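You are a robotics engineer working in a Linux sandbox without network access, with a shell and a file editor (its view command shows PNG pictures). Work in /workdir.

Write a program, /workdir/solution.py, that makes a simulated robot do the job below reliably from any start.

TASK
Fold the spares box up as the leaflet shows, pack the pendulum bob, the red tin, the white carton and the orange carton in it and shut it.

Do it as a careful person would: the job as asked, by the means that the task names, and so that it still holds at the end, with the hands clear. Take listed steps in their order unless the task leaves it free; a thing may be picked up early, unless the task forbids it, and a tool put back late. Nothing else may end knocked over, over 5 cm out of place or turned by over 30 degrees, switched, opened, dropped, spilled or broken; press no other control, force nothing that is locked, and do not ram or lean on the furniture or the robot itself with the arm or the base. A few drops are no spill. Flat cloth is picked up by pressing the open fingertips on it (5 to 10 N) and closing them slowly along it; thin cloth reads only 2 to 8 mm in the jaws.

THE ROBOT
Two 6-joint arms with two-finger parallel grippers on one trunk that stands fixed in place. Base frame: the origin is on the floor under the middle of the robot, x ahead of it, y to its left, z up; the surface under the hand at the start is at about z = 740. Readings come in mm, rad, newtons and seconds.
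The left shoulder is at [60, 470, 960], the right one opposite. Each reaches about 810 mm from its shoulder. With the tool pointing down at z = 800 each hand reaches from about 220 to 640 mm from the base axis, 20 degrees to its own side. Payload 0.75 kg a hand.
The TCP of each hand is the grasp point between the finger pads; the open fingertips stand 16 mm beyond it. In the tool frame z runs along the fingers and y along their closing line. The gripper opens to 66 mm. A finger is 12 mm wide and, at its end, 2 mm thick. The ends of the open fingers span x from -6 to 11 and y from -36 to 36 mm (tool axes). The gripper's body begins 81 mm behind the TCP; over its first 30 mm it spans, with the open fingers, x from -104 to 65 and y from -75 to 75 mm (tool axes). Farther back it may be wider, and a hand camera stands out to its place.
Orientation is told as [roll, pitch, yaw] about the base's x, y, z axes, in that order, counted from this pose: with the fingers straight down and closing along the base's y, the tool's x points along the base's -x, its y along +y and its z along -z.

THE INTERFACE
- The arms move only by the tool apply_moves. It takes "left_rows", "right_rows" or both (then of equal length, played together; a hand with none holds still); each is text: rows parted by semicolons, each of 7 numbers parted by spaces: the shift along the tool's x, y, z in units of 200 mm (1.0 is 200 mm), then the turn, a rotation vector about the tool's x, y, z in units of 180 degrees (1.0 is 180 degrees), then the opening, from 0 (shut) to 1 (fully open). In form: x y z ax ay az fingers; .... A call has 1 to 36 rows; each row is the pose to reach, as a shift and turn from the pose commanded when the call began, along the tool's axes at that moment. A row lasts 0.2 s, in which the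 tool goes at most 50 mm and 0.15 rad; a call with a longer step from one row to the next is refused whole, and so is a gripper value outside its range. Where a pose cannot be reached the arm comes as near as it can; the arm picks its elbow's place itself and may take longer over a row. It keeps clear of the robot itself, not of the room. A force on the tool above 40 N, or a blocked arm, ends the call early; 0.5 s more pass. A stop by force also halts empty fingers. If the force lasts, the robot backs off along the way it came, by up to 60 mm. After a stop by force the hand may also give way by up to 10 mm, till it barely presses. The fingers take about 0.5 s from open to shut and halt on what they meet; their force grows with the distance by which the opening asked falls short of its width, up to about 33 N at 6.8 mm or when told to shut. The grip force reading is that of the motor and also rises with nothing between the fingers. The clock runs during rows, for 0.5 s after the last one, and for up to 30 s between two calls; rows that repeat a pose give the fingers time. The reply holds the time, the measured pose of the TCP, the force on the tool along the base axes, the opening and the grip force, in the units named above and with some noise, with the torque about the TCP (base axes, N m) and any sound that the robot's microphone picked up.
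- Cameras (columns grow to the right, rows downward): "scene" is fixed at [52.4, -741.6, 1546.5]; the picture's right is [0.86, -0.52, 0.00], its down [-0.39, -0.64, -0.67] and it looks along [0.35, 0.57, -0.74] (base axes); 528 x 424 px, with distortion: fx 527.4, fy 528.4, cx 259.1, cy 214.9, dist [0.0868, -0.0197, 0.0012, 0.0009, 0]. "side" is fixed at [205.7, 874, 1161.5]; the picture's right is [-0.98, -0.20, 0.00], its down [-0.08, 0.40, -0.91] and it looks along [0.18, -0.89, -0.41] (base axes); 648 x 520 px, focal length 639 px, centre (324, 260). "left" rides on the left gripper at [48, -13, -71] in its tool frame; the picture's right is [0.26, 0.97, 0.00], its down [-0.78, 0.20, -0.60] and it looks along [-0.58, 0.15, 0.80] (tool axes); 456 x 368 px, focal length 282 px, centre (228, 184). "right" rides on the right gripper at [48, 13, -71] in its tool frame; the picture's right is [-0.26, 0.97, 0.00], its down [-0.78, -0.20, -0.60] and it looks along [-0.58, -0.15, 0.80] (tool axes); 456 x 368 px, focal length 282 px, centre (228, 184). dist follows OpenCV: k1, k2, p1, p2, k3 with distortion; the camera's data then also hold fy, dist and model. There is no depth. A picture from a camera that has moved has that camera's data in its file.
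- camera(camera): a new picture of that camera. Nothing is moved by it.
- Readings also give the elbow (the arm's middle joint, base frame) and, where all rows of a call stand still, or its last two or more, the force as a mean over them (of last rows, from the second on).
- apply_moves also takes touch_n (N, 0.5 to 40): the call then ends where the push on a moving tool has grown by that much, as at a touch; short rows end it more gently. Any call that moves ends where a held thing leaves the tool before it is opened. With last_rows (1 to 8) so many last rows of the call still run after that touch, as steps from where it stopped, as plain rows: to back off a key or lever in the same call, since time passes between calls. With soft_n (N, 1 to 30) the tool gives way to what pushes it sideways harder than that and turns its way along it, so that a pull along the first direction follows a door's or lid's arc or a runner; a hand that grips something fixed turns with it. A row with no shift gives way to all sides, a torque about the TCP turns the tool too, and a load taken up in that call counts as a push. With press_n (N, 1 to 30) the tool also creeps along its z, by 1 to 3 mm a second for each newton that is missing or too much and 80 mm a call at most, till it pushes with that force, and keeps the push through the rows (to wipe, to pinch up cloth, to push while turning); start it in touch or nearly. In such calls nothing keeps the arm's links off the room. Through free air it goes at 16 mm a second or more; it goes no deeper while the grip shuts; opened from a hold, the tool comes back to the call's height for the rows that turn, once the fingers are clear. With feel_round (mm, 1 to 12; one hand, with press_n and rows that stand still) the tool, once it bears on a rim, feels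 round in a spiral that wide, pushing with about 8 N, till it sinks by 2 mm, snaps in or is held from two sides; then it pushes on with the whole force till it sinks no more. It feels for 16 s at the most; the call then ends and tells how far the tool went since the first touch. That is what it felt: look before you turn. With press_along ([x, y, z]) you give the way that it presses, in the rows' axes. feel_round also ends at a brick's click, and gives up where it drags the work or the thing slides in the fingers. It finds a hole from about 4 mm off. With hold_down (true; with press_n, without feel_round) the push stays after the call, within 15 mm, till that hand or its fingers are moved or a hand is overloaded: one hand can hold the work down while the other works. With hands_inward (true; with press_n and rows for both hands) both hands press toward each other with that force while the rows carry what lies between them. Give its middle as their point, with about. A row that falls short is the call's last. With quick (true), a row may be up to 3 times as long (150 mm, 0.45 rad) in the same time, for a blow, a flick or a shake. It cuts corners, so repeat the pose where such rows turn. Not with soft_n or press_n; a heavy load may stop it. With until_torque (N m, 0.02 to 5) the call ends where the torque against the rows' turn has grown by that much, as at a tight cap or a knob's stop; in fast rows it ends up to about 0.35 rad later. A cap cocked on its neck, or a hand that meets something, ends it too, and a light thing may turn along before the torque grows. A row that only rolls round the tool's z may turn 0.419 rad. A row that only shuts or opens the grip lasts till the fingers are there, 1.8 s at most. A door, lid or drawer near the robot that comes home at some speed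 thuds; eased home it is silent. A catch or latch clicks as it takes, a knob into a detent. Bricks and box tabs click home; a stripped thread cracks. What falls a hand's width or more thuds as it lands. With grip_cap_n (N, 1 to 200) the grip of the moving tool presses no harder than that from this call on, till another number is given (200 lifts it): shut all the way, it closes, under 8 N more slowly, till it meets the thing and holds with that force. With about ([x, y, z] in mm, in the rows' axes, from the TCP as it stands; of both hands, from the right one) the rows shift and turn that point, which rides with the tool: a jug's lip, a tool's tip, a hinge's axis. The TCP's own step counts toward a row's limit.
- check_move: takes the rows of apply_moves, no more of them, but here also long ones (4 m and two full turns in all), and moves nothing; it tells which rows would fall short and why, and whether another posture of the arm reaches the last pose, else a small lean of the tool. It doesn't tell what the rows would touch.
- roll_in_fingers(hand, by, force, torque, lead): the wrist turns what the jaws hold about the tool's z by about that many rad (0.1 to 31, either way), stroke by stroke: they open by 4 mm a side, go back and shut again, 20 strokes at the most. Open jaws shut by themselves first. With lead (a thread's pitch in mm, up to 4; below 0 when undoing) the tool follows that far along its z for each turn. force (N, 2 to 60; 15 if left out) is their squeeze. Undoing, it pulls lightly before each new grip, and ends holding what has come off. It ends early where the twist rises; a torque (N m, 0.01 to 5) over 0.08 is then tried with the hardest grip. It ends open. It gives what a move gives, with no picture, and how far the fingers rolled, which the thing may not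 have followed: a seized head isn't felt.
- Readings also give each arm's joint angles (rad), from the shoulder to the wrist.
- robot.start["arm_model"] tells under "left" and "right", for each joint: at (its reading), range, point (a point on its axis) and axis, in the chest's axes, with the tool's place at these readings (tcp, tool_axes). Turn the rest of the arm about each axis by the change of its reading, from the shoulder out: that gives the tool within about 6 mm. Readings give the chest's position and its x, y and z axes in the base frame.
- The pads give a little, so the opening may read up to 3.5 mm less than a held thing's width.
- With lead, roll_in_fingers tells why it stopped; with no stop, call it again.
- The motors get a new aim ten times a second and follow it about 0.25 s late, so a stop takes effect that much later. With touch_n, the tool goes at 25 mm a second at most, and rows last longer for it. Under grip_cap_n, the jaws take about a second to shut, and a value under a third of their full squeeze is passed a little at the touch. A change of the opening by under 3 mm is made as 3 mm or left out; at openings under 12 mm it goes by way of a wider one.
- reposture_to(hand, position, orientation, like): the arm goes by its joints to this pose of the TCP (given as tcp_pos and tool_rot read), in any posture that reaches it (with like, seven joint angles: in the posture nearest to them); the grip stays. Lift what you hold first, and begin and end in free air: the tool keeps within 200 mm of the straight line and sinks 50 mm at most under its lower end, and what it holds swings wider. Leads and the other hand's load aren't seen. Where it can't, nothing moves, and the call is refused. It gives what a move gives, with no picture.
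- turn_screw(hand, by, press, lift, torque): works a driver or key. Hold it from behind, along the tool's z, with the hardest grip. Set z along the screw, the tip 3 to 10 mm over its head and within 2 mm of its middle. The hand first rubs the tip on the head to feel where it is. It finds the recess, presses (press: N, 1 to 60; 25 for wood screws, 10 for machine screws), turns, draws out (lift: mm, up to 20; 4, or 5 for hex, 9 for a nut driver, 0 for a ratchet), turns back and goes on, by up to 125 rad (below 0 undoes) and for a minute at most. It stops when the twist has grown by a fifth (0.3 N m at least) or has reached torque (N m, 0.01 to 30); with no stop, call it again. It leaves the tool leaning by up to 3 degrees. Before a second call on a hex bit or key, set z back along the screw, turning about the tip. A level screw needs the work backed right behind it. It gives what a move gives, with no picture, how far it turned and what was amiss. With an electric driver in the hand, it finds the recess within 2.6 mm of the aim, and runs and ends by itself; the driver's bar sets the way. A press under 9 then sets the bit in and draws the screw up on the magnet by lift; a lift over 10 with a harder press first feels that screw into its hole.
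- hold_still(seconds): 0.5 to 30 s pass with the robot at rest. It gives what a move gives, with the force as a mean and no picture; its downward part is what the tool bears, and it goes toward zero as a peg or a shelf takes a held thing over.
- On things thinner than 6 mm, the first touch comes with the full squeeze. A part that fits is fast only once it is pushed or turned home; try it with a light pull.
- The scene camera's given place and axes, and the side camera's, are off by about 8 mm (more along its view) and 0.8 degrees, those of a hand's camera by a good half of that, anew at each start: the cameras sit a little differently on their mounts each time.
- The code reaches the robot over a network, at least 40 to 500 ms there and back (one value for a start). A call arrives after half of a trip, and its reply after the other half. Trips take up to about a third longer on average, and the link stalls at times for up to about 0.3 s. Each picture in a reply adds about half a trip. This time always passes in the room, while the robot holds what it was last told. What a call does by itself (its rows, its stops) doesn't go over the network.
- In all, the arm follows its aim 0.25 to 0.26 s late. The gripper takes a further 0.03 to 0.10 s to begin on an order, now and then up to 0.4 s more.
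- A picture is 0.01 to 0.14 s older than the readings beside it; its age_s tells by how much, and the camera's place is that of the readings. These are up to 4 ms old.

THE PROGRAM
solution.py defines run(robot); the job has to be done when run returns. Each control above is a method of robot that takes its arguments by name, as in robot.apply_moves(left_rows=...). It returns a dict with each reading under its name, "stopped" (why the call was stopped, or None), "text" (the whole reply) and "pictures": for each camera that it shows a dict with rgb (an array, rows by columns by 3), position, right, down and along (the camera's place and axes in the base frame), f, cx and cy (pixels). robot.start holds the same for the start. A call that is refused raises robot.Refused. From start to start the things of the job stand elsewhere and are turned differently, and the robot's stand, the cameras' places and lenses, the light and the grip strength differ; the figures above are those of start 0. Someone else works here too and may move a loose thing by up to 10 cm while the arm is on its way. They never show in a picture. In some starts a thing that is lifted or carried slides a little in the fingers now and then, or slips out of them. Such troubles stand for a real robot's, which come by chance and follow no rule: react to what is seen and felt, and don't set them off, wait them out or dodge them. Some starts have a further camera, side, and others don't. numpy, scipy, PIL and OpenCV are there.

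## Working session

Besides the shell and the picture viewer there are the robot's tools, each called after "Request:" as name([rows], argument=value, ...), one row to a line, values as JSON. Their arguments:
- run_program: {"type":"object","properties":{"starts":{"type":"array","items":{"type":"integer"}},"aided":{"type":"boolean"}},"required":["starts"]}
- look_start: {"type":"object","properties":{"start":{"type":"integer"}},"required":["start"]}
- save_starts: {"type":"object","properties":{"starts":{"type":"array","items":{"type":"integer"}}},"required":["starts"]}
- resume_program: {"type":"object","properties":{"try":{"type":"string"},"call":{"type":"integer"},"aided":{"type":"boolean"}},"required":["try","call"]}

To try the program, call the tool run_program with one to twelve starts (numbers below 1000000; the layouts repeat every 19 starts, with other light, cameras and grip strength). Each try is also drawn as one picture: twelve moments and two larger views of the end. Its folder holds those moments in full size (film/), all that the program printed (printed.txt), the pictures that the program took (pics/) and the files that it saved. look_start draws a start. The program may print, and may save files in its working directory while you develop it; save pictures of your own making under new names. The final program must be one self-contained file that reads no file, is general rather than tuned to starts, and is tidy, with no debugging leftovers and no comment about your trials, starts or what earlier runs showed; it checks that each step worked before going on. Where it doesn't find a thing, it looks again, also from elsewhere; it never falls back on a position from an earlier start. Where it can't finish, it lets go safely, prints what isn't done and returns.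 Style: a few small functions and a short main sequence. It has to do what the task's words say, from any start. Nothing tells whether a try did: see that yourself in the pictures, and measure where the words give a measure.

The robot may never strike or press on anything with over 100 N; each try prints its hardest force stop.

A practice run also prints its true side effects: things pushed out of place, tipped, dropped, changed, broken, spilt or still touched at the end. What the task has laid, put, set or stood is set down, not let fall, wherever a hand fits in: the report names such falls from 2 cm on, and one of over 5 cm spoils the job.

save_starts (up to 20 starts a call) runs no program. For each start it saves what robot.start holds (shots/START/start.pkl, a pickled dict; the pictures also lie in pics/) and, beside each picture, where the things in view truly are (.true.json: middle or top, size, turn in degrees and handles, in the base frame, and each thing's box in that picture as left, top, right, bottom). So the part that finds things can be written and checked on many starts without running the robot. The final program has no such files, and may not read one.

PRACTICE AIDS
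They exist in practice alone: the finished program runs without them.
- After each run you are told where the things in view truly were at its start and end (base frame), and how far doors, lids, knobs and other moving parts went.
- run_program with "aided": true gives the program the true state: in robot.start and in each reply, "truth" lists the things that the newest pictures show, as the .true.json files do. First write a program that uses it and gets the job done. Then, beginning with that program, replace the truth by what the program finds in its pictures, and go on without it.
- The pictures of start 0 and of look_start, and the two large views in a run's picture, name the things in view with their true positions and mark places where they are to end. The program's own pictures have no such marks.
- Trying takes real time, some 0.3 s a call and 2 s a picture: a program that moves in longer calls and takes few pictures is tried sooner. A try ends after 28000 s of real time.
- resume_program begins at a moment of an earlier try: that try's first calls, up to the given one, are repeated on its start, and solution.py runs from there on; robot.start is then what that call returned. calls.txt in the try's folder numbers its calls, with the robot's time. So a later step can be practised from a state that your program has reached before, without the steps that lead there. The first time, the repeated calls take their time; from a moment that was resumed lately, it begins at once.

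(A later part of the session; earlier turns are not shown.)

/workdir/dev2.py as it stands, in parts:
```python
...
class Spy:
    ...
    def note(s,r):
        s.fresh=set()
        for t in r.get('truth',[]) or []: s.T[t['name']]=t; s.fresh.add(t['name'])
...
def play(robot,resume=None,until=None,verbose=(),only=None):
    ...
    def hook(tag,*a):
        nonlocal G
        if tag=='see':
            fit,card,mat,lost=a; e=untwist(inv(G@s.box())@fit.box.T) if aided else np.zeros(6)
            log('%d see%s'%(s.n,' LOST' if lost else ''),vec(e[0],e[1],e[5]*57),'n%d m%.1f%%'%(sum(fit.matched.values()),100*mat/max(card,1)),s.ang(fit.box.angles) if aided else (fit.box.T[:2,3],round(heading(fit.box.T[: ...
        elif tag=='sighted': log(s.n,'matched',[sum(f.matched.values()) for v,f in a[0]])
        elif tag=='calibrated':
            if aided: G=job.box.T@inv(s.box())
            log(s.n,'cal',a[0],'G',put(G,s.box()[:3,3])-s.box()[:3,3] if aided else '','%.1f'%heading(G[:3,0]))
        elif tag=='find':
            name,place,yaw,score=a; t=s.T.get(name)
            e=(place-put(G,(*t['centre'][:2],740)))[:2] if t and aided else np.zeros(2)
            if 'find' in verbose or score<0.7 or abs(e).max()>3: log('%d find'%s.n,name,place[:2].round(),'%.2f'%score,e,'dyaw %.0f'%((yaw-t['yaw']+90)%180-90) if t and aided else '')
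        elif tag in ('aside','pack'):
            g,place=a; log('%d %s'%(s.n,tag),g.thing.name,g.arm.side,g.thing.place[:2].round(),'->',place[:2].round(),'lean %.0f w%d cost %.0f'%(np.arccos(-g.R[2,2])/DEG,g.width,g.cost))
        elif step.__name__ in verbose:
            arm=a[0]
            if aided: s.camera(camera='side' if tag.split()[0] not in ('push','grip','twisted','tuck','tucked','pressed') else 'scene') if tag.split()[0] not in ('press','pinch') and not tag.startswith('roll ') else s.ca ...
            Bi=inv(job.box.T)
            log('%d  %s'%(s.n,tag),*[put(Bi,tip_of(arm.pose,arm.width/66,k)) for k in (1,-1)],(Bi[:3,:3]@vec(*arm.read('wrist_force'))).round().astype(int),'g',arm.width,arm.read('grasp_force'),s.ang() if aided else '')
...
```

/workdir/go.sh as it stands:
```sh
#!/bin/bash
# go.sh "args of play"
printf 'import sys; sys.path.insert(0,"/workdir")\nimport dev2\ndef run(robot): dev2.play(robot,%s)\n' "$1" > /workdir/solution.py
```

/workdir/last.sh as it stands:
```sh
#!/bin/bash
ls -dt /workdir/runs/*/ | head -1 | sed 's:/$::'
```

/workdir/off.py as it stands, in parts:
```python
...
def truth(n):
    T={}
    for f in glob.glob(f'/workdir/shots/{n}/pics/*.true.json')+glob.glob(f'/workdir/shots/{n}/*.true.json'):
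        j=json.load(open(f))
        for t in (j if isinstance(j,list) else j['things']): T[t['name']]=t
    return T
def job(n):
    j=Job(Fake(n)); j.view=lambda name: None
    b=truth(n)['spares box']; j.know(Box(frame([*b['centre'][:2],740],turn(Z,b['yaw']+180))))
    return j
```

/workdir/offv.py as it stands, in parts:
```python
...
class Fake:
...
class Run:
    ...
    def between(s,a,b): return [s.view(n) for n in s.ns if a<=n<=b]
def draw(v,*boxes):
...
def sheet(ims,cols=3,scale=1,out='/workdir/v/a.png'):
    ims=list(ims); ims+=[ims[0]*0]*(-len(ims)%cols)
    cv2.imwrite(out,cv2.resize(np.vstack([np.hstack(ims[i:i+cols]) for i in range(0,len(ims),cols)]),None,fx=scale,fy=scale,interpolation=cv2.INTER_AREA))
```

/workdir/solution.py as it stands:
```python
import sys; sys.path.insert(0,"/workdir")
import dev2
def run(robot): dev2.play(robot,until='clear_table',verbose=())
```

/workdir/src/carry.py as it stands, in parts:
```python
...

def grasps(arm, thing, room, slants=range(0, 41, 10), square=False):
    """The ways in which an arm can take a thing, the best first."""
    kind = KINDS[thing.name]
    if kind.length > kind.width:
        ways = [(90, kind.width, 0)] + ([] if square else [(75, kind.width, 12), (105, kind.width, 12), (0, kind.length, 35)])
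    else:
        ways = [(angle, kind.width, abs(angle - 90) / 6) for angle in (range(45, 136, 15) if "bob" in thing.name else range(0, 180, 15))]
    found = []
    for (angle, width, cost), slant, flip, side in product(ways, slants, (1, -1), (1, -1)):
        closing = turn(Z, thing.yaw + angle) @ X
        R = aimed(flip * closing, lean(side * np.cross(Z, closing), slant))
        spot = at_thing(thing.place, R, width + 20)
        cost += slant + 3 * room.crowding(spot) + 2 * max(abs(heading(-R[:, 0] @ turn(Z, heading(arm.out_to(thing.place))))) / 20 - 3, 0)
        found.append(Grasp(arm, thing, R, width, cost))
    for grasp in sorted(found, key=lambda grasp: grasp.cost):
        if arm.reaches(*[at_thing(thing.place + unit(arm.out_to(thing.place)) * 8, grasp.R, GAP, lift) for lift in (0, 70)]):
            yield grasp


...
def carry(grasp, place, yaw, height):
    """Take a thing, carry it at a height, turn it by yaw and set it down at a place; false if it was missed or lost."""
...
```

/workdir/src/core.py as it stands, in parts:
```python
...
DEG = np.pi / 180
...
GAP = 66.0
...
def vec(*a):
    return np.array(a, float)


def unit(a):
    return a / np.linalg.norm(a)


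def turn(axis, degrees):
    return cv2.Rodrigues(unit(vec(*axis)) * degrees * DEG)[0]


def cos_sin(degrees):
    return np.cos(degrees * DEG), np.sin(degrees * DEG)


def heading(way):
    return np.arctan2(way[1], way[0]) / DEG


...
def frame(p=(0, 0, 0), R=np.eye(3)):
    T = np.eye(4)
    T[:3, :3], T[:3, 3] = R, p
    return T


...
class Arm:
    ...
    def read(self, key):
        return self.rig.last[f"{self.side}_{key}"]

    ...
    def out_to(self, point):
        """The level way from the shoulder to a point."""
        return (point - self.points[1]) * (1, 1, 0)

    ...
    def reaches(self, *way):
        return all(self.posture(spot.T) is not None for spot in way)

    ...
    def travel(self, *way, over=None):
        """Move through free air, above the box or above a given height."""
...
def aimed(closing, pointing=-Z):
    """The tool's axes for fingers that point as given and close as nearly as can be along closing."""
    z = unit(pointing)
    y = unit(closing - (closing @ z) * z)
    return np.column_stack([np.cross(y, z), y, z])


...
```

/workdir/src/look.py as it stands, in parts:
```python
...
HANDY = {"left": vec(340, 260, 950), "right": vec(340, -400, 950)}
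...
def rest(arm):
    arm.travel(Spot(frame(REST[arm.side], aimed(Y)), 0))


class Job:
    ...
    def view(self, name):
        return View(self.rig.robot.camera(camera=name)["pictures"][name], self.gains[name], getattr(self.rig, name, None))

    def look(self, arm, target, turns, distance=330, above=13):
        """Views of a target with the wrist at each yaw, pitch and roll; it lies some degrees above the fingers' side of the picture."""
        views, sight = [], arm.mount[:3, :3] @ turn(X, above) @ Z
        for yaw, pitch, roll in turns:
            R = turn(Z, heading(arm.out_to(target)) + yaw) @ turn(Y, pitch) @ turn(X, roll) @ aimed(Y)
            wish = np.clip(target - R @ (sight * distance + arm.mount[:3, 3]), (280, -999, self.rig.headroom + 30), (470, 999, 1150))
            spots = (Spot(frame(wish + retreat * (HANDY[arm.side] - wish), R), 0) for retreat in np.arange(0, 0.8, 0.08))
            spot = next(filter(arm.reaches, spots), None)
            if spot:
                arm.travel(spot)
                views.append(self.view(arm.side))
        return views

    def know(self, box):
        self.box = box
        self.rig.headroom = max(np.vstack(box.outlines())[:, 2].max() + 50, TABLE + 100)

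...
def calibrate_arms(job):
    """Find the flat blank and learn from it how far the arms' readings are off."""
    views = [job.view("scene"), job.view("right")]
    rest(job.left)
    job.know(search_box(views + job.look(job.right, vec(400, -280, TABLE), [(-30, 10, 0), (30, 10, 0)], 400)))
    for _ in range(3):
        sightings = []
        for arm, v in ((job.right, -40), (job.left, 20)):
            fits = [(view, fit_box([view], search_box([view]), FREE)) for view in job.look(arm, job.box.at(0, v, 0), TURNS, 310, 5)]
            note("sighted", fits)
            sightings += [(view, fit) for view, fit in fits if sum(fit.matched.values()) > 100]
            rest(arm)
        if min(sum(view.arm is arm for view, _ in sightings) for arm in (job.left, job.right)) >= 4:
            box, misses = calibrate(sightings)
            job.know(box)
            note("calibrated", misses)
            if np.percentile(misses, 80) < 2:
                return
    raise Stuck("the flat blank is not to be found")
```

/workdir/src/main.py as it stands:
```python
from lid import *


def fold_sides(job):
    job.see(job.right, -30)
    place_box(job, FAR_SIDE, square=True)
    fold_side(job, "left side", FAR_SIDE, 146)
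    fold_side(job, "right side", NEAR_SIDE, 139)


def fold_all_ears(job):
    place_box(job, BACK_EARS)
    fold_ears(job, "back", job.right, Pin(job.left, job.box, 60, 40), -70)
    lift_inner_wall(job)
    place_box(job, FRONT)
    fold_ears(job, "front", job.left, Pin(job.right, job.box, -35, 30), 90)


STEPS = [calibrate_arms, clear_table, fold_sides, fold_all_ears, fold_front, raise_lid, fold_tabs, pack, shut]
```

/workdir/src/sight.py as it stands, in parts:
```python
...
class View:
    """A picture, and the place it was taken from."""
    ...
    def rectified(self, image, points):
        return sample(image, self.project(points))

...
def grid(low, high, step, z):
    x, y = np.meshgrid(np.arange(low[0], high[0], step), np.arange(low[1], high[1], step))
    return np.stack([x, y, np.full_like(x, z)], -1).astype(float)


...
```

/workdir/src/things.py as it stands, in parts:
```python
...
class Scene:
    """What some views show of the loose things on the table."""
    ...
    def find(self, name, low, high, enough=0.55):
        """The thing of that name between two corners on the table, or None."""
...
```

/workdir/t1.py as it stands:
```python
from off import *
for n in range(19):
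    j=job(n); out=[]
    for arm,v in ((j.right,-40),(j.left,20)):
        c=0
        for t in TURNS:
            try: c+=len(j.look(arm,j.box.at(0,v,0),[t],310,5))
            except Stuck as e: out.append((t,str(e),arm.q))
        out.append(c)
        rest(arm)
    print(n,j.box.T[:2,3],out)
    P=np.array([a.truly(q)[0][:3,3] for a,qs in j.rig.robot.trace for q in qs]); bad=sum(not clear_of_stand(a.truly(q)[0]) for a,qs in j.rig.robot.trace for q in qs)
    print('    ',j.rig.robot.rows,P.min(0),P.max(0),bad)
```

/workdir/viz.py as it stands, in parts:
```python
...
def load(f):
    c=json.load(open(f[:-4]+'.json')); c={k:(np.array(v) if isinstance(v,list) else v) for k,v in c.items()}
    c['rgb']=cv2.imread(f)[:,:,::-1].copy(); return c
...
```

View /workdir/v/a.png

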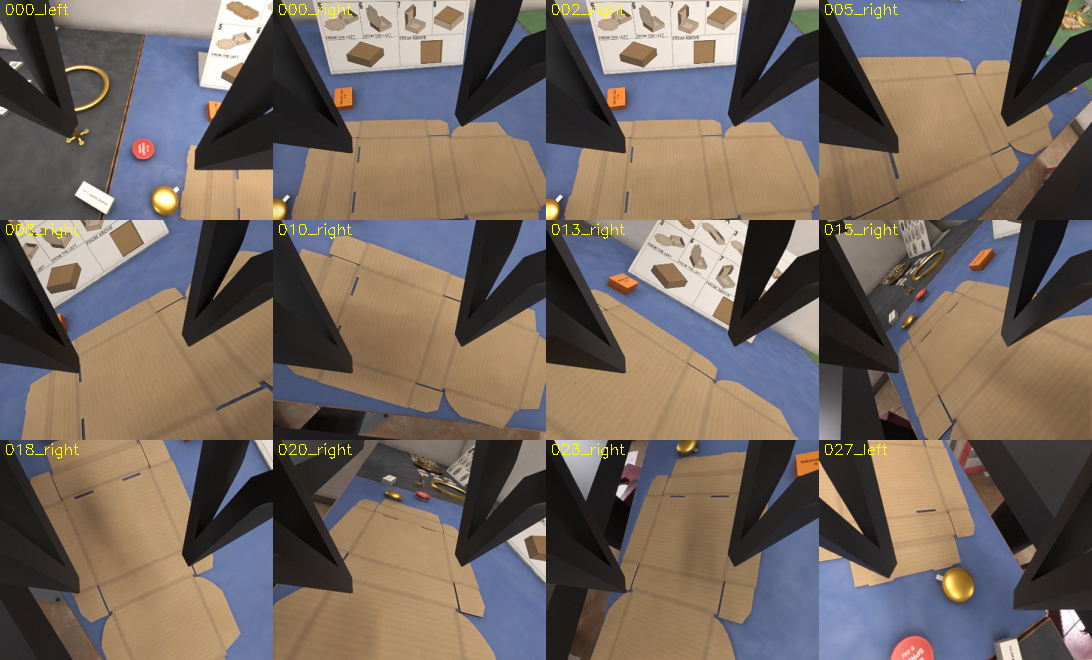

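```bash
cd /workdir && python3 - <<'EOF'
s=open('src/look.py').read()
a=s.index("    def look(self"); b=s.index("    def know(")
s=s[:a]+'''    def look(self, arm, target, turns, distance=330):
        """Views of a target between the open fingers, with the wrist at about each yaw, pitch and roll."""
        views, sight = [], arm.mount[:3, :3] @ turn(X, 6) @ Z
        for yaw, pitch, roll in turns:
            R = turn(Z, heading(arm.out_to(target)) + yaw) @ turn(Y, pitch) @ turn(X, roll) @ aimed(Y)
            wish = np.clip(target - R @ (sight * distance + arm.mount[:3, 3]), (280, -999, self.rig.headroom + 30), (470, 999, 1150))
            for retreat in np.arange(0, 0.8, 0.08):
                place = wish + retreat * (HANDY[arm.side] - wish)
                swivel = Rotation.align_vectors([unit(target - place - R @ arm.mount[:3, 3])], [R @ sight])[0].as_matrix()
                spot = Spot(frame(place, swivel @ R), 1)
                if arm.reaches(spot):
                    arm.travel(spot)
                    views.append(self.view(arm.side))
                    break
        return views

'''+s[b:]
s=s.replace("TURNS, 310, 5)","TURNS, 310)").replace("aimed(Y)), 0))","aimed(Y)), 1))")
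open('src/look.py','w').write(s)
EOF
sed -i 's/\[t\],310,5)/[t],310)/' t1.py; python3 -c "import scipy; print(scipy.__version__)"; python3 t1.py | paste - - | cut -c1-150
```

```text
1.16.1
0 [ 402. -218.] [8, 8]	     215 [ 279.98 -570.    870.  ] [462.14 400.   996.71] 0
1 [ 284. -177.] [8, 8]	     194 [ 267.4  -570.    869.99] [ 396.47  400.   1066.13] 0
2 [ 366. -196.] [8, 8]	     204 [ 279.97 -570.    870.  ] [ 412.95  400.   1043.37] 0
3 [ 390. -164.] [8, 8]	     214 [ 280. -570.  870.] [447.14 400.   998.92] 0
4 [ 392. -188.] [8, 8]	     213 [ 280. -570.  870.] [ 445.1   400.   1050.44] 0
5 [ 405. -245.] [8, 8]	     205 [ 279.98 -570.    870.  ] [ 444.43  400.   1045.08] 0
6 [ 322. -224.] [8, 8]	     199 [ 279.98 -570.    870.  ] [ 408.32  400.   1035.6 ] 0
7 [ 303. -229.] [8, 8]	     194 [ 279.98 -570.    869.99] [ 413.12  400.   1044.81] 0
8 [ 399. -339.] [8, 8]	     207 [ 279.98 -570.    870.02] [ 454.71  400.   1038.65] 0
9 [ 470. -302.] [8, 8]	     205 [ 300. -570.  870.] [ 473.82  400.   1002.51] 0
10 [ 401. -394.] [8, 8]	     201 [ 279.97 -570.    870.02] [ 438.08  400.   1014.72] 0
11 [ 325. -242.] [8, 8]	     197 [ 279.97 -570.    870.  ] [ 416.08  400.   1075.71] 0
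12 [ 488. -257.] [8, 8]	     204 [ 300. -570.  870.] [ 470.    400.   1021.44] 0
13 [ 408. -295.] [8, 8]	     208 [ 280. -570.  870.] [ 444.38  400.   1031.37] 0
14 [ 365. -130.] [8, 8]	     214 [ 279.99 -570.    870.  ] [ 443.83  400.   1068.08] 0
15 [ 400. -251.] [8, 8]	     204 [ 269.18 -570.    870.  ] [ 433.23  400.   1057.8 ] 0
16 [ 394. -163.] [8, 8]	     218 [ 280. -570.  870.] [ 469.28  400.   1050.39] 0
17 [ 430. -334.] [8, 8]	     206 [ 279.99 -570.    870.01] [ 448.11  400.   1047.37] 0
18 [ 360. -235.] [8, 8]	     204 [ 279.96 -570.    870.  ] [ 419.62  400.   1072.11] 0
```

Request:
run_program(starts=[3], aided=true)

```text
start 3: the program ran to its end; ended at 220 s after 108 calls; force stops 0; side effects: none; picture: runs/083_start3/film.png
truly, at the start (base frame, mm): spares box middle [390.0, -164.0, 741.0], turned 164.0 degrees; pendulum bob middle [472.0, 149.0, 749.0], turned -8.0 degrees; spares box inside top [390.0, -165.0, 743.0], turned 164.0 degrees; red tin middle [422.0, 54.0, 749.0], turned -123.0 degrees; white carton middle [388.0, 319.0, 749.0], turned -88.0 degrees; orange carton middle [637.0, 106.0, 750.0], turned -164.0 degrees; spares box right side middle [283.0, -133.0, 741.0], turned to 0.0 degrees (shut 90.0, open 0.0); spares box right front ear middle [314.0, -25.0, 741.0], turned to -0.0 degrees (shut 90.0, open 0.0); pendulum spider middle [452.0, 330.0, 765.0], turned -92.0 degrees; spares box front wall middle [421.0, -57.0, 741.0], turned to -0.0 degrees (shut 90.0, open 0.0); spares box wall top middle [428.0, -30.0, 741.0], turned to -0.0 degrees (shut 90.0, open 0.0); spares box right back ear middle [253.0, -240.0, 741.0], turned to 0.0 degrees (shut 90.0, open 0.0); spares box back wall middle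 [360.0, -271.0, 741.0], turned to -0.0 degrees (shut 90.0, open 0.0); spares box inner wall middle [436.0, -3.0, 741.0], turned to 0.0 degrees (shut 90.0, open 0.0); spares box left side middle [497.0, -194.0, 741.0], turned to 0.0 degrees (shut 90.0, open 0.0); spares box left front ear middle [528.0, -86.0, 741.0], turned to -0.0 degrees (shut 90.0, open 0.0)
truly, at the end (base frame, mm): spares box middle [388.0, -169.0, 742.0], turned 165.0 degrees; pendulum bob middle [308.0, 318.0, 749.0], turned 2.0 degrees; spares box inside top [388.0, -171.0, 743.0], turned 165.0 degrees; red tin middle [308.0, 431.0, 749.0], turned -83.0 degrees; white carton middle [388.0, 319.0, 749.0], turned -88.0 degrees; orange carton middle [637.0, 106.0, 750.0], turned -164.0 degrees; yellow carton middle [310.0, -635.0, 750.0], turned -10.0 degrees; spares box lid flap middle [303.0, -476.0, 741.0], turned to 0.0 degrees (shut 90.0, open 0.0); pendulum spider middle [452.0, 330.0, 765.0], turned -92.0 degrees; green carton middle [450.0, -640.0, 749.0], turned 7.0 degrees; spares box lid middle [330.0, -378.0, 741.0], turned to -0.0 degrees (shut 90.0, open 0.0); spares box left lid wing middle [427.0, -409.0, 741.0], turned to 0.0 degrees (shut 90.0, open 0.0); spares box right lid wing middle [232.0, -355.0, 742.0], turned to 0.0 degrees (shut 90.0, open 0.0); hour two tile middle [510.0, 570.0, 745.0], turned -95.0 degrees; gilt bezel ring middle [620.0, 395.0, 748.0], turned -90.0 degrees; spares box back wall middle [359.0, -276.0, 741.0], turned to 0.0 degrees (shut 90.0, open 0.0)
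truly, parts that move: spares box right side turns from 90 (shut) to 0 (open) degrees: 0 at the start, 0 to 0 on the way, -0 at the end; spares box right front ear turns from 90 (shut) to 0 (open) degrees: -0 at the start, -0 to -0 on the way, 0 at the end; spares box front wall turns from 90 (shut) to 0 (open) degrees: -0 at the start, -0 to -0 on the way, -0 at the end; spares box wall top turns from 90 (shut) to 0 (open) degrees: -0 at the start, -0 to -0 on the way, 0 at the end; spares box right back ear turns from 90 (shut) to 0 (open) degrees: 0 at the start, 0 to 0 on the way, 0 at the end; spares box back wall turns from 90 (shut) to 0 (open) degrees: -0 at the start, -0 to -0 on the way, 0 at the end; spares box inner wall turns from 90 (shut) to 0 (open) degrees: 0 at the start, 0 to 0 on the way, 0 at the end; spares box left side turns from 90 (shut) to 0 (open) degrees: 0 at the start, 0 to 0 on the way, -0 at the end
```

```bash
cd /workdir && cat $(./last.sh)/log.txt
```

```text
23 matched [169, 130, 199, 128, 150, 163, 173, 163]
40 matched [261, 212, 220, 168, 152, 225, 165, 131]
41 cal [0.2 0.5 0.5 0.5 0.4 0.5 0.5 0.3 0.4 0.2 0.3 0.6 0.5 0.5 0.4 0.8] G [0.1 0.1 0. ] -0.2
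== calibrate_arms done at call 41, 74 s, real 54 s
56 find pendulum bob [472. 142.] 0.78 [-1.4 -6.7] dyaw 88
60 find pendulum bob [473. 142.] 0.87 [-0.4 -6.7] dyaw 88
60 aside pendulum bob left [473. 142.] -> [310. 310.] lean 0 w55 cost 0
82 find pendulum bob [311. 311.] 0.69 [ 0.9 -7.4] dyaw 88
86 aside red tin left [423.  52.] -> [310. 430.] lean 0 w52 cost 0
108 find pendulum bob [310. 311.] 0.70 [-0.1 -7.4] dyaw 88
STUCK in clear_table 108 the orange carton is out of reach
```

```bash
cd /workdir && python3 - <<'EOF'
s=open('src/carry.py').read()
s=s.replace("""        ways = [(90, kind.width, 0)] + ([] if square else [(75, kind.width, 12), (105, kind.width, 12), (0, kind.length, 35)])
""","""        ways = [(90 + skew, kind.width, abs(skew)) for skew in ((0,) if square else (0, -14, 14, -28, 28))]
        ways += [] if square or kind.length > GAP - 5 else [(0, kind.length, 45)]
""")
s=s.replace("slants=range(0, 41, 10)","slants=(0, 10, 20, 30, 38, 45)")
open('src/carry.py','w').write(s)
EOF
cat > t2.py <<'EOF'
from off import *
class R0:
    def crowding(s,spot): return 0
for n in range(19):
    j=job(n); T=truth(n); out=[]
    for name in KINDS:
        if name not in T: out.append(name[:3]+'?'); continue
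        t=T[name]; th=Thing(name,vec(*t['centre'][:2],740),t['yaw']+(90 if 'bob' in name else 0))
        if th.place[1]>235 and th.place[0]<535: continue
        o=name[:6]+str(t['centre'][:2])
        for arm in (j.left,j.right):
            g=next(grasps(arm,th,R0()),None)
            if g: o+=' %s%.0f/%.0f'%(arm.side[0],np.arccos(-g.R[2,2])/DEG,g.cost)
            if g and g.cost<25: break
        out.append(o)
    print(n,' | '.join(out))
EOF
time python3 t2.py; python3 -c "
from off import *
T=truth(3); print([ (k,T[k]) for k in KINDS])"
```

```text
0 pendul[257.0, 120.0] l0/2 | red ti[537.0, -63.0] r20/20 | orange[395.0, 53.0] l0/0
1 pendul[260.0, 118.0] l0/1 | red ti[515.0, 25.0] l20/25 r30/30 | orange[442.0, 173.0] l0/0
2 pendul[309.0, 168.0] l0/0 | red ti[414.0, 107.0] l0/0 | orange[664.0, 173.0] l30/75
3 pendul[472.0, 149.0] l0/0 | red ti[422.0, 54.0] l0/1 | orange[637.0, 106.0] l45/59
4 pendul[412.0, 52.0] l0/0 | red ti[299.0, 163.0] l0/0 | orange[610.0, 190.0] l10/10
5 pendul[571.0, 120.0] l10/18 | red ti[412.0, 6.0] l0/0 | orange[501.0, 24.0] l20/34 r38/38
6 pendul[443.0, 155.0] l0/0 | red ti[434.0, 32.0] l0/0 | orange[530.0, 36.0] l30/44 r38/52 | white [341.0, 229.0] l0/2
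7 pendul[244.0, 44.0] l0/5 | red ti[601.0, 103.0] l30/32 | orange[409.0, 41.0] l0/0
8 pendul[384.0, 22.0] l0/0 | red ti[521.0, 104.0] l0/10 | orange[542.0, -63.0] r20/41
9 pendul[610.0, -37.0] | red ti[394.0, -55.0] l20/20 | orange[503.0, 55.0] l10/17
10 pendul[571.0, -166.0] r10/10 | red ti[492.0, -25.0] l30/30 r20/25 | orange[323.0, 72.0] l0/0 | white [353.0, 233.0] l0/0
11 pendul[333.0, 78.0] l0/0 | red ti[331.0, 164.0] l0/0 | orange[532.0, -14.0] l30/75 r30/30
12 pendul[566.0, 93.0] l20/20 | red ti[328.0, 61.0] l0/1 | orange[589.0, -19.0] r45/82 | white [455.0, 196.0] l0/2
13 pendul[353.0, 120.0] l0/0 | red ti[379.0, 40.0] l0/0 | orange[609.0, 70.0] l30/30
14 pendul[343.0, 99.0] l0/0 | red ti[439.0, 160.0] l0/0 | orange[583.0, -30.0] r38/52
15 pendul[328.0, 55.0] l0/0 | red ti[497.0, 5.0] l20/22 | orange[600.0, 106.0] l20/20
16 pendul[548.0, 117.0] l10/15 | red ti[449.0, 138.0] l0/0 | orange[352.0, 101.0] l0/0
17 pendul[635.0, -130.0] r30/38 | red ti[258.0, -2.0] l0/0 | orange[521.0, 52.0] l20/20 | white [299.0, 211.0] l0/0
18 pendul[233.0, 64.0] l10/18 | red ti[616.0, 45.0] l38/46 | orange[515.0, 66.0] l10/17
[('pendulum bob', {'name': 'pendulum bob', 'centre': [472.0, 149.0, 749.0], 'size': [55.0, 66.0, 18.0], 'yaw': -8.0, 'tilt': 0, 'foot_top_z': [740.0, 758.0], 'box': [128, 106, 181, 150]}), ('red tin', {'name': 'red tin', 'centre': [422.0, 54.0, 749.0], 'size': [52.0, 52.0, 19.0], 'yaw': -123.0, 'tilt': 0, 'foot_top_z': [740.0, 759.0], 'box': [41, 40, 99, 94]}), ('orange carton', {'name': 'orange carton', 'centre': [637.0, 106.0, 750.0], 'size': [60.0, 45.0, 20.0], 'yaw': -164.0, 'tilt': 0, 'foot_top_z': [740.0, 760.0], 'box': [98, 201, 133, 238]}), ('white carton', {'name': 'white carton', 'centre': [388.0, 319.0, 749.0], 'size': [75.0, 30.0, 19.0], 'yaw': -88.0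, 'tilt': 0, 'foot_top_z': [740.0, 759.0], 'box': [276, 81, 350, 126]})]
real	1m2.408s
user	1m0.556s
sys	0m0.261s
```

```bash
cd /workdir && sed -i 's/range(45, 136, 15) if "bob"/range(30, 151, 15) if "bob"/; s/abs(angle - 90) \/ 6) for/((angle - 90) \/ 12) ** 2 * ("bob" in thing.name)) for/' src/carry.py && python3 - <<'EOF'
s=open('/workdir/dev2.py').read()
s=s.replace("""            e=(place-put(G,(*t['centre'][:2],740)))[:2] if t and aided else np.zeros(2)
""","""            if t and 'bob' in name: t=dict(t,yaw=t['yaw']+90,centre=vec(*t['centre'])-turn(Z,t['yaw'])@Y*6)
            e=(place-put(G,(*t['centre'][:2],740)))[:2] if t and aided else np.zeros(2)
""")
s=s.replace("score<0.7 or","score<0.65 or")
open('/workdir/dev2.py','w').write(s)
EOF
./go.sh "resume=('083_start3',41),until='fold_all_ears'"
```

```text
(no output)
```

Request:
resume_program(try="083_start3", call=41, aided=true)

```text
start 3: the program ran to its end; ended at 827 s after 326 calls; force stops 0; side effects: none; picture: runs/084_start3/film.png
truly, at the start (base frame, mm): spares box middle [390.0, -164.0, 741.0], turned 164.0 degrees; pendulum bob middle [472.0, 149.0, 749.0], turned -8.0 degrees; spares box inside top [390.0, -165.0, 743.0], turned 164.0 degrees; red tin middle [422.0, 54.0, 749.0], turned -123.0 degrees; white carton middle [388.0, 319.0, 749.0], turned -88.0 degrees; orange carton middle [637.0, 106.0, 750.0], turned -164.0 degrees; spares box right side middle [283.0, -133.0, 741.0], turned to 0.0 degrees (shut 90.0, open 0.0); spares box right front ear middle [314.0, -25.0, 741.0], turned to -0.0 degrees (shut 90.0, open 0.0); pendulum spider middle [452.0, 330.0, 765.0], turned -92.0 degrees; spares box front wall middle [421.0, -57.0, 741.0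], turned to -0.0 degrees (shut 90.0, open 0.0); spares box wall top middle [428.0, -30.0, 741.0], turned to -0.0 degrees (shut 90.0, open 0.0); spares box right back ear middle [253.0, -240.0, 741.0], turned to 0.0 degrees (shut 90.0, open 0.0); spares box back wall middle [360.0, -271.0, 741.0], turned to -0.0 degrees (shut 90.0, open 0.0); spares box inner wall middle [436.0, -3.0, 741.0], turned to 0.0 degrees (shut 90.0, open 0.0); spares box left side middle [497.0, -194.0, 741.0], turned to 0.0 degrees (shut 90.0, open 0.0); spares box left front ear middle [528.0, -86.0, 741.0], turned to -0.0 degrees (shut 90.0, open 0.0)
truly, at the end (base frame, mm): spares box middle [366.0, -95.0, 741.0], turned 178.0 degrees; pendulum bob middle [309.0, 315.0, 749.0], turned 2.0 degrees; spares box inside top [366.0, -96.0, 743.0], turned 178.0 degrees; red tin middle [328.0, 412.0, 749.0], turned -87.0 degrees; white carton middle [388.0, 319.0, 749.0], turned -88.0 degrees; orange carton middle [347.0, 512.0, 750.0], turned -141.0 degrees; spares box right front ear middle [307.0, -3.0, 770.0], turned to 77.9 degrees (shut 90.0, open 0.0); yellow carton middle [310.0, -635.0, 750.0], turned -10.0 degrees; spares box right side middle [275.0, -91.0, 766.0], turned to 80.3 degrees (shut 90.0, open 0.0); spares box left front ear middle [430.0, -10.0, 769.0], turned to 83.3 degrees (shut 90.0, open 0.0); spares box front wall middle [370.0, 17.0, 742.0], turned to 0.7 degrees (shut 90.0, open 0.0); spares box wall top middle [371.0, 45.0, 742.0], turned to 0.3 degrees (shut 90.0, open 0.0); spares box inner wall middle [372.0, 71.0, 747.0], turned to 11.2 degrees (shut 90.0, open 0.0); green carton middle [450.0, -640.0, 749.0], turned 7.0 degrees; spares box lid flap middle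 [354.0, -413.0, 742.0], turned to 0.0 degrees (shut 90.0, open 0.0); spares box right back ear middle [299.0, -181.0, 770.0], turned to 77.2 degrees (shut 90.0, open 0.0)
truly, parts that move: spares box right side turns from 90 (shut) to 0 (open) degrees: 0 at the start, 0 to 137.7 on the way, 80.3 at the end; spares box right front ear turns from 90 (shut) to 0 (open) degrees: -0 at the start, -6.4 to 151.9 on the way, 77.9 at the end; spares box front wall turns from 90 (shut) to 0 (open) degrees: -0 at the start, -0.3 to 0.7 on the way, 0.7 at the end; spares box wall top turns from 90 (shut) to 0 (open) degrees: -0 at the start, -0.1 to 8.7 on the way, 0.3 at the end; spares box right back ear turns from 90 (shut) to 0 (open) degrees: 0 at the start, -6.4 to 152.1 on the way, 77.2 at the end; spares box back wall turns from 90 (shut) to 0 (open) degrees: -0 at the start, -0 to 0.2 on the way, 0 at the end; spares box inner wall turns from 90 (shut) to 0 (open) degrees: 0 at the start, -0.1 to 33.2 on the way, 11.2 at the end; spares box left side turns from 90 (shut) to 0 (open) degrees: 0 at the start, 0 to 139.6 on the way, 83.5 at the end
```

```bash
cd /workdir && cat $(./last.sh)/log.txt
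```

```text
60 aside pendulum bob left [473. 142.] -> [310. 310.] lean 0 w55 cost 0
86 aside red tin left [423.  52.] -> [330. 410.] lean 0 w52 cost 0
112 aside orange carton left [638. 104.] -> [450.  90.] lean 45 w45 cost 92
138 aside orange carton left [460.  89.] -> [350. 510.] lean 0 w45 cost 0
160 find orange carton [310. 310.] 0.70 [ -39.9 -202.2] dyaw 89
== clear_table done at call 160, 335 s, real 198 s
164 see [ 0.1 -0.4  0.1] n388 m0.0% box 390 -164 -16 |
172 see [-1.  -0.4 -0.4] n436 m0.0% box 374 -156 -7 |
180 see [-0.6  0.3 -0.1] n415 m0.1% box 366 -167 -4 |
195 see [-1.9 -0.7  0. ] n345 m0.1% box 358 -166 -4 | LS=15(+3)
201 see [-0.5 -0.9 -0.1] n382 m0.1% box 358 -166 -4 | LS=15(+3)
213 see [-0.3 -0.2  0.3] n341 m0.1% box 354 -167 -7 | LS=83
221 see [-0.6  0.3 -0.3] n391 m0.0% box 383 -170 -7 | LS=83
235 see [-1.  -0.6  0.3] n380 m0.0% box 393 -168 -8 | RS=6(+3) LS=83
243 see [-0.3 -0.4  0.3] n362 m0.1% box 384 -170 -8 | RS=6(+4) LS=83
258 see [-0.5 -0.2  0.1] n362 m0.1% box 396 -169 -8 | RS=19 LS=83
264 see [-0.3 -0.5  0. ] n392 m0.0% box 396 -169 -8 | RS=19 LS=83
276 see [-0.9  0.   0.1] n397 m0.0% box 402 -169 -6 | RS=82 LS=82
== fold_sides done at call 276, 614 s, real 483 s
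284 see [-1.7 -0.4 -0.4] n409 m0.0% box 372 -172 -5 | RS=82 LS=82
290 see [-0.8  0.2 -0.5] n429 m0.0% box 372 -172 -5 | RS=82 LS=82
299 see [-0.7 -0.2 -0.6] n419 m0.0% box 372 -172 -5 | RS=82 LS=79 LB=79
308 see [-1.4 -1.4  0.6] n405 m0.1% box 372 -172 -6 | RS=80 LS=79 RB=78 LB=79
325 see [-1.3 -0.6  0.2] n277 m0.1% box 372 -179 -5 | I~11 RS=80 LS=79 RB=78 LB=78
333 see [-1.  -1.1  0.1] n396 m0.1% box 368 -109 -4 | I~11 RS=80 LS=79 RB=77 LB=78
341 see [-0.5 -2.3  0.3] n380 m0.1% box 366 -96 -4 | I~11 RS=80 LS=79 RB=77 LB=78
347 see [-0.2 -0.4  0.4] n368 m0.4% box 366 -96 -4 | I~11(+3) RS=80 LS=79 RB=77 LB=78
356 see [-0.6 -0.7 -0. ] n367 m0.4% box 366 -95 -2 | I~11(+4) RS=79 LS=84 LF=83 RB=77 LB=78
365 see [-1.5 -0.9 -0.2] n402 m0.4% box 366 -95 -2 | I~11(+4) RS=80 LS=84 RF=78 LF=83 RB=77 LB=78(+3)
== fold_all_ears done at call 367, 827 s, real 697 s
```

```bash
cd /workdir && ./go.sh "resume=('084_start3',367),until='fold_tabs',verbose=('raise_lid',)"; tail -2 runs/084_start3/calls.txt
```

```text
366 822.8 s apply_moves
367 827.0 s apply_moves
```

Request:
resume_program(try="084_start3", call=367, aided=true)

```text
start 3: the program ran to its end; ended at 927 s after 67 calls; force stops 0; side effects: none; picture: runs/085_start3/film.png
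truly, at the start (base frame, mm): spares box middle [390.0, -164.0, 741.0], turned 164.0 degrees; pendulum bob middle [472.0, 149.0, 749.0], turned -8.0 degrees; spares box inside top [390.0, -165.0, 743.0], turned 164.0 degrees; red tin middle [422.0, 54.0, 749.0], turned -123.0 degrees; white carton middle [388.0, 319.0, 749.0], turned -88.0 degrees; orange carton middle [637.0, 106.0, 750.0], turned -164.0 degrees; spares box right side middle [283.0, -133.0, 741.0], turned to 0.0 degrees (shut 90.0, open 0.0); spares box right front ear middle [314.0, -25.0, 741.0], turned to -0.0 degrees (shut 90.0, open 0.0); pendulum spider middle [452.0, 330.0, 765.0], turned -92.0 degrees; spares box front wall middle [421.0, -57.0, 741.0], turned to -0.0 degrees (shut 90.0, open 0.0); spares box wall top middle [428.0, -30.0, 741.0], turned to -0.0 degrees (shut 90.0, open 0.0); spares box right back ear middle [253.0, -240.0, 741.0], turned to 0.0 degrees (shut 90.0, open 0.0); spares box back wall middle [360.0, -271.0, 741.0], turned to -0.0 degrees (shut 90.0, open 0.0); spares box inner wall middle [436.0, -3.0, 741.0], turned to 0.0 degrees (shut 90.0, open 0.0); spares box left side middle [497.0, -194.0, 741.0], turned to 0.0 degrees (shut 90.0, open 0.0); spares box left front ear middle [528.0, -86.0, 741.0], turned to -0.0 degrees (shut 90.0, open 0.0)
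truly, at the end (base frame, mm): spares box middle [367.0, -104.0, 741.0], turned 166.0 degrees; pendulum bob middle [308.0, 315.0, 749.0], turned -2.0 degrees; spares box inside top [367.0, -106.0, 743.0], turned 166.0 degrees; white carton middle [388.0, 319.0, 749.0], turned -88.0 degrees; orange carton middle [351.0, 512.0, 750.0], turned -142.0 degrees; spares box left side middle [462.0, -128.0, 764.0], turned to 63.2 degrees (shut 90.0, open 0.0); spares box back wall middle [340.0, -212.0, 742.0], turned to 0.0 degrees (shut 90.0, open 0.0); spares box right side middle [260.0, -77.0, 742.0], turned to 0.2 degrees (shut 90.0, open 0.0); spares box front wall middle [395.0, 4.0, 742.0], turned to 0.1 degrees (shut 90.0, open 0.0); spares box left back ear middle [435.0, -235.0, 763.0], turned to 0.5 degrees (shut 90.0, open 0.0); spares box left front ear middle [490.0, -19.0, 763.0], turned to -0.8 degrees (shut 90.0, open 0.0); spares box wall top middle [402.0, 31.0, 742.0], turned to 0.7 degrees (shut 90.0, open 0.0); spares box right back ear middle [233.0, -184.0, 742.0], turned to 0.9 degrees (shut 90.0, open 0.0); spares box right front ear middle [288.0, 32.0, 742.0], turned to 0.2 degrees (shut 90.0, open 0.0); spares box inner wall middle [409.0, 58.0, 742.0], turned to 0.9 degrees (shut 90.0, open 0.0); spares box lid middle [314.0, -314.0, 742.0], turned to -0.0 degrees (shut 90.0, open 0.0)
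truly, parts that move: spares box right side turns from 90 (shut) to 0 (open) degrees: 0 at the start, -0.2 to 0.2 on the way, 0.2 at the end; spares box right front ear turns from 90 (shut) to 0 (open) degrees: -0 at the start, -0 to 0.3 on the way, 0.2 at the end; spares box front wall turns from 90 (shut) to 0 (open) degrees: -0 at the start, -0 to 0.4 on the way, 0.1 at the end; spares box wall top turns from 90 (shut) to 0 (open) degrees: -0 at the start, -0.1 to 0.8 on the way, 0.7 at the end; spares box right back ear turns from 90 (shut) to 0 (open) degrees: 0 at the start, 0 to 1.5 on the way, 0.9 at the end; spares box back wall turns from 90 (shut) to 0 (open) degrees: -0 at the start, -0 to 0.2 on the way, 0 at the end; spares box inner wall turns from 90 (shut) to 0 (open) degrees: 0 at the start, 0 to 1 on the way, 0.9 at the end; spares box left side turns from 90 (shut) to 0 (open) degrees: 0 at the start, 0 to 136.6 on the way, 63.2 at the end
```

```bash
cd /workdir && cat $(./last.sh)/log.txt
```

```text
373 see [ 5.1 56.8  1.3] n109 m26.4% box 354 -173 -16 | I=-0(+15) RS=0(+80) LS=63(+15) RF=0(+78) LF=-1(+86)
373 see LOST [6.  2.  2.8] n87 m1.3% box 354 -173 -16 | I=-0(+15) RS=0(+80) LS=63(+14) RF=0(+78) LF=-1(+84)
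377 see [10.1  3.8  4.2] n116 m2.4% box 354 -173 -16 | I=-0(+13) RS=0(+80) LS=63(+15) RF=0(+78) LF=-1(+84)
390 see [-0.9 -0.4 -0. ] n241 m0.5% box 354 -173 -16 | I=1(+5) RS=0(+80) LS~63(+3) RF=0(+78) LF=-1(+84)
398 see [-0.3 -1.2 -0.3] n171 m0.0% box 370 -171 -16 | I=1 RS=0(+80) LS=63 RF=0(+78) LF~-1(+84)
408 see [-0.7 -1.6 -0.1] n190 m0.2% box 370 -171 -16 | I=1 RS=0(+80) LS=63 RF=0(+78) LF=-1(+84)
!! 417 STOP stopped in row 9 (right hand): the arm was blocked (hand on the other arm); the commanded pose is now the meas
418 see [-0.6 -3.7  0. ] n135 m0.1% box 370 -171 -16 | I=1(+8) RS=0(+80) LS=63 RF=0(+78) LF=-1(+84)
426 see [-0.7 -0.5 -0.1] n40 m0.2% box 367 -104 -14 | I=1(+9) RS=0(+80) LS=63 RF=0(+78) LF=-1(+84)
426 see LOST [ 56.5 -16.8  -6.7] n0 m5.9% box 367 -104 -14 | I=1(+9) RS=0(+80) LS=63 RF=0(+78) LF=-1(+84)
430 see [ 56.5 -16.8  -6.7] n0 m9.4% box 367 -104 -14 | I=1(+9) RS=0(+80) LS=63 RF=0(+78) LF=-1(+84)
430 see LOST [518.9  79.9  11.2] n0 m0.1% box 367 -104 -14 | I=1(+9) RS=0(+80) LS=63 RF=0(+78) LF=-1(+84)
434 see [518.9  79.9  11.2] n0 m0.2% box 367 -104 -14 | I=1(+9) RS=0(+80) LS=63 RF=0(+78) LF=-1(+84)
434 see LOST [518.9  79.9  11.2] n0 m0.2% box 367 -104 -14 | I=1(+9) RS=0(+80) LS=63 RF=0(+78) LF=-1(+84)
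STUCK in fold_front 434 the box is not to be seen as it should be
```

```bash
cd /workdir && cat > t3.py <<'EOF'
from offv import *
r=Run('084'); vs=r.between(146,160)
sc=Scene(vs,vs[0].box)
sheet([draw(v,v.box) for v in vs],3,0.8)
for name in KINDS:
    t=vs[-1].d['T'][name]; p=vec(*t['centre'][:2],740)
    note.hook=lambda tag,n,place,yaw,score: print(n,place,yaw,round(score,2))
    sc.find(name,p-60,p+60)
    pts=grid(p-8,p+9,2,TABLE+KINDS[name].heights[-1])
    for v in vs:
        c=np.nanmean(v.rectified(v.chroma,pts),(0,1))
        if np.isfinite(c).all(): print('   ',v.n,'%.2f %.0f'%(np.hypot(*c),np.arctan2(c[1],c[0])/DEG))
EOF
python3 t3.py 2>&1 | grep -v -i 'warn\|nanmean'
```

```text
pendulum bob [311. 308. 740.] 90 0.69
    149 0.75 77
    154 0.56 82
red tin [331. 412. 740.] 0 0.84
    152 0.09 -68
    154 0.23 -11
orange carton [350. 510. 740.] 39 0.62
    152 0.10 15
white carton [390. 319. 740.] 92 0.75
    149 0.05 -69
    152 0.08 -79
    154 0.08 -81
```

View /workdir/v/a.png

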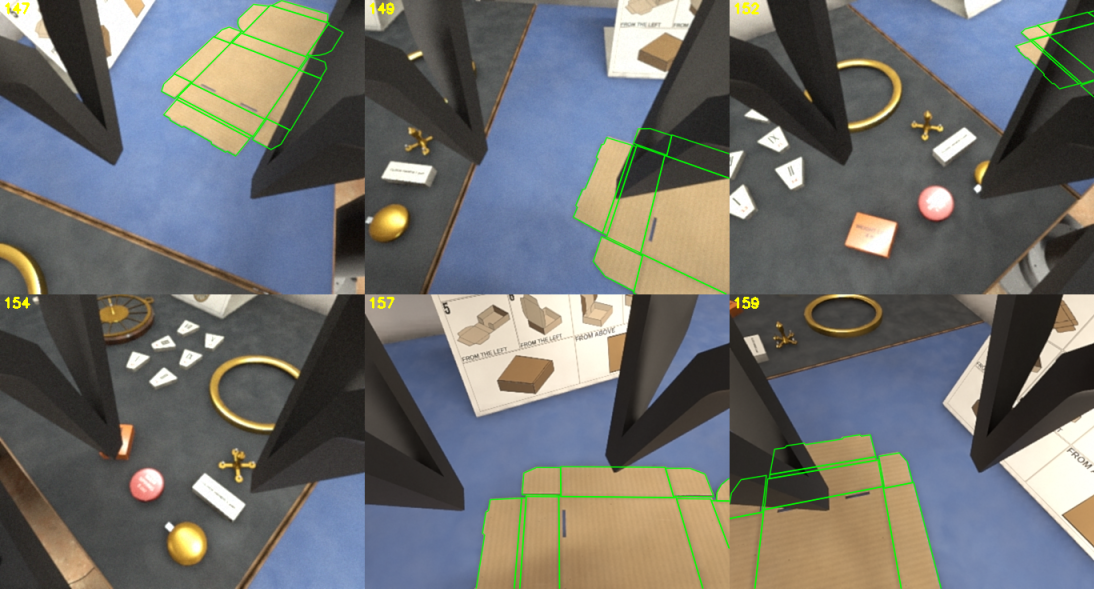

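```bash
cd /workdir && cat > t4.py <<'EOF'
from offv import *
import off, warnings; warnings.simplefilter('ignore')
import collections
D=collections.defaultdict(list)
for n in sorted(int(x) for x in os.listdir('shots')):
    j=Job(off.Fake(n)); T=off.truth(n)
    for cam in ('left','right'):
        p=j.rig.robot.start['pictures'][cam]; v=View(p,j.gains[cam],getattr(j.rig,cam))
        f=[x for x in glob.glob(f'shots/{n}/pics/*{cam}.true.json')][0]; tr=json.load(open(f)) if 0 else None
        import json
        tr=json.load(open(f)); tr=tr if isinstance(tr,list) else tr['things']
        for t in tr:
            if t['name'] in KINDS:
                l,tp,r,b=t['box']; cx,cy=(l+r)//2,(tp+b)//2; h=max(2,min(r-l,b-tp)//4)
                if min(l,tp)<2 or r>453 or b>365: continue
                c=v.chroma[cy-h:cy+h,cx-h:cx+h].mean((0,1))
                if np.isfinite(c).all():
                    ray=unit(vec(*t['centre'])-v.T[:3,3])
                    D[t['name']].append((c[0],c[1],np.arccos(-ray[2])/DEG))
im=np.full((600,700,3),255,np.uint8)
P=lambda c:(int(100+c[0]*400),int(520-c[1]*400))
cv2.line(im,P((-1,0)),P((2,0)),(0,0,0)); cv2.line(im,P((0,-1)),P((0,2)),(0,0,0))
for k in np.arange(0.2,1.5,0.2): cv2.circle(im,P((0,0)),int(k*400),(220,220,220))
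for a in range(-30,100,15): cv2.line(im,P((0,0)),P(2*vec(*cos_sin(a))),(220,220,220))
for name,col in zip(KINDS,[(0,160,160),(0,0,255),(0,128,255),(128,128,128)]):
    for c in D[name]: cv2.circle(im,P(c),3,col,-1 if c[2]>20 else 1)
cv2.circle(im,P(CARD_CHROMA),6,(0,0,0),2)
cv2.imwrite('v/a.png',im)
EOF
python3 t4.py
```

```text
Traceback (most recent call last):
  File "/workdir/t4.py", line 14, in <module>
    l,tp,r,b=t['box']; cx,cy=(l+r)//2,(tp+b)//2; h=max(2,min(r-l,b-tp)//4)
             ~^^^^^^^
KeyError: 'box'
```

View /workdir/v/a.png

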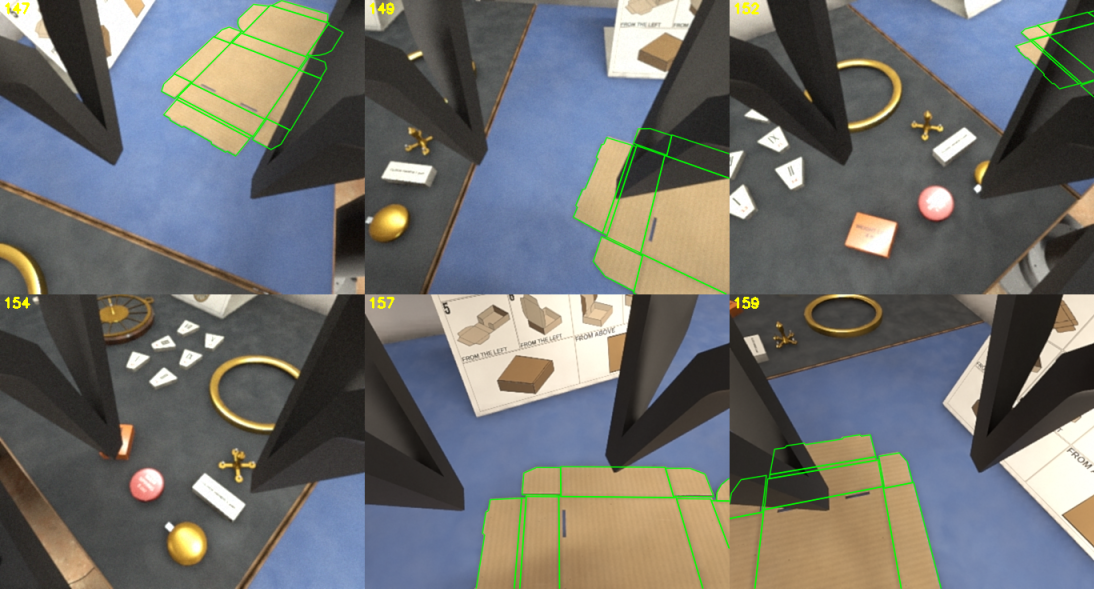

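```bash
cd /workdir && sed -i "s/if t\['name'\] in KINDS:/if t['name'] in KINDS and 'box' in t:/" t4.py && python3 t4.py && echo ok
```

```text
ok
```

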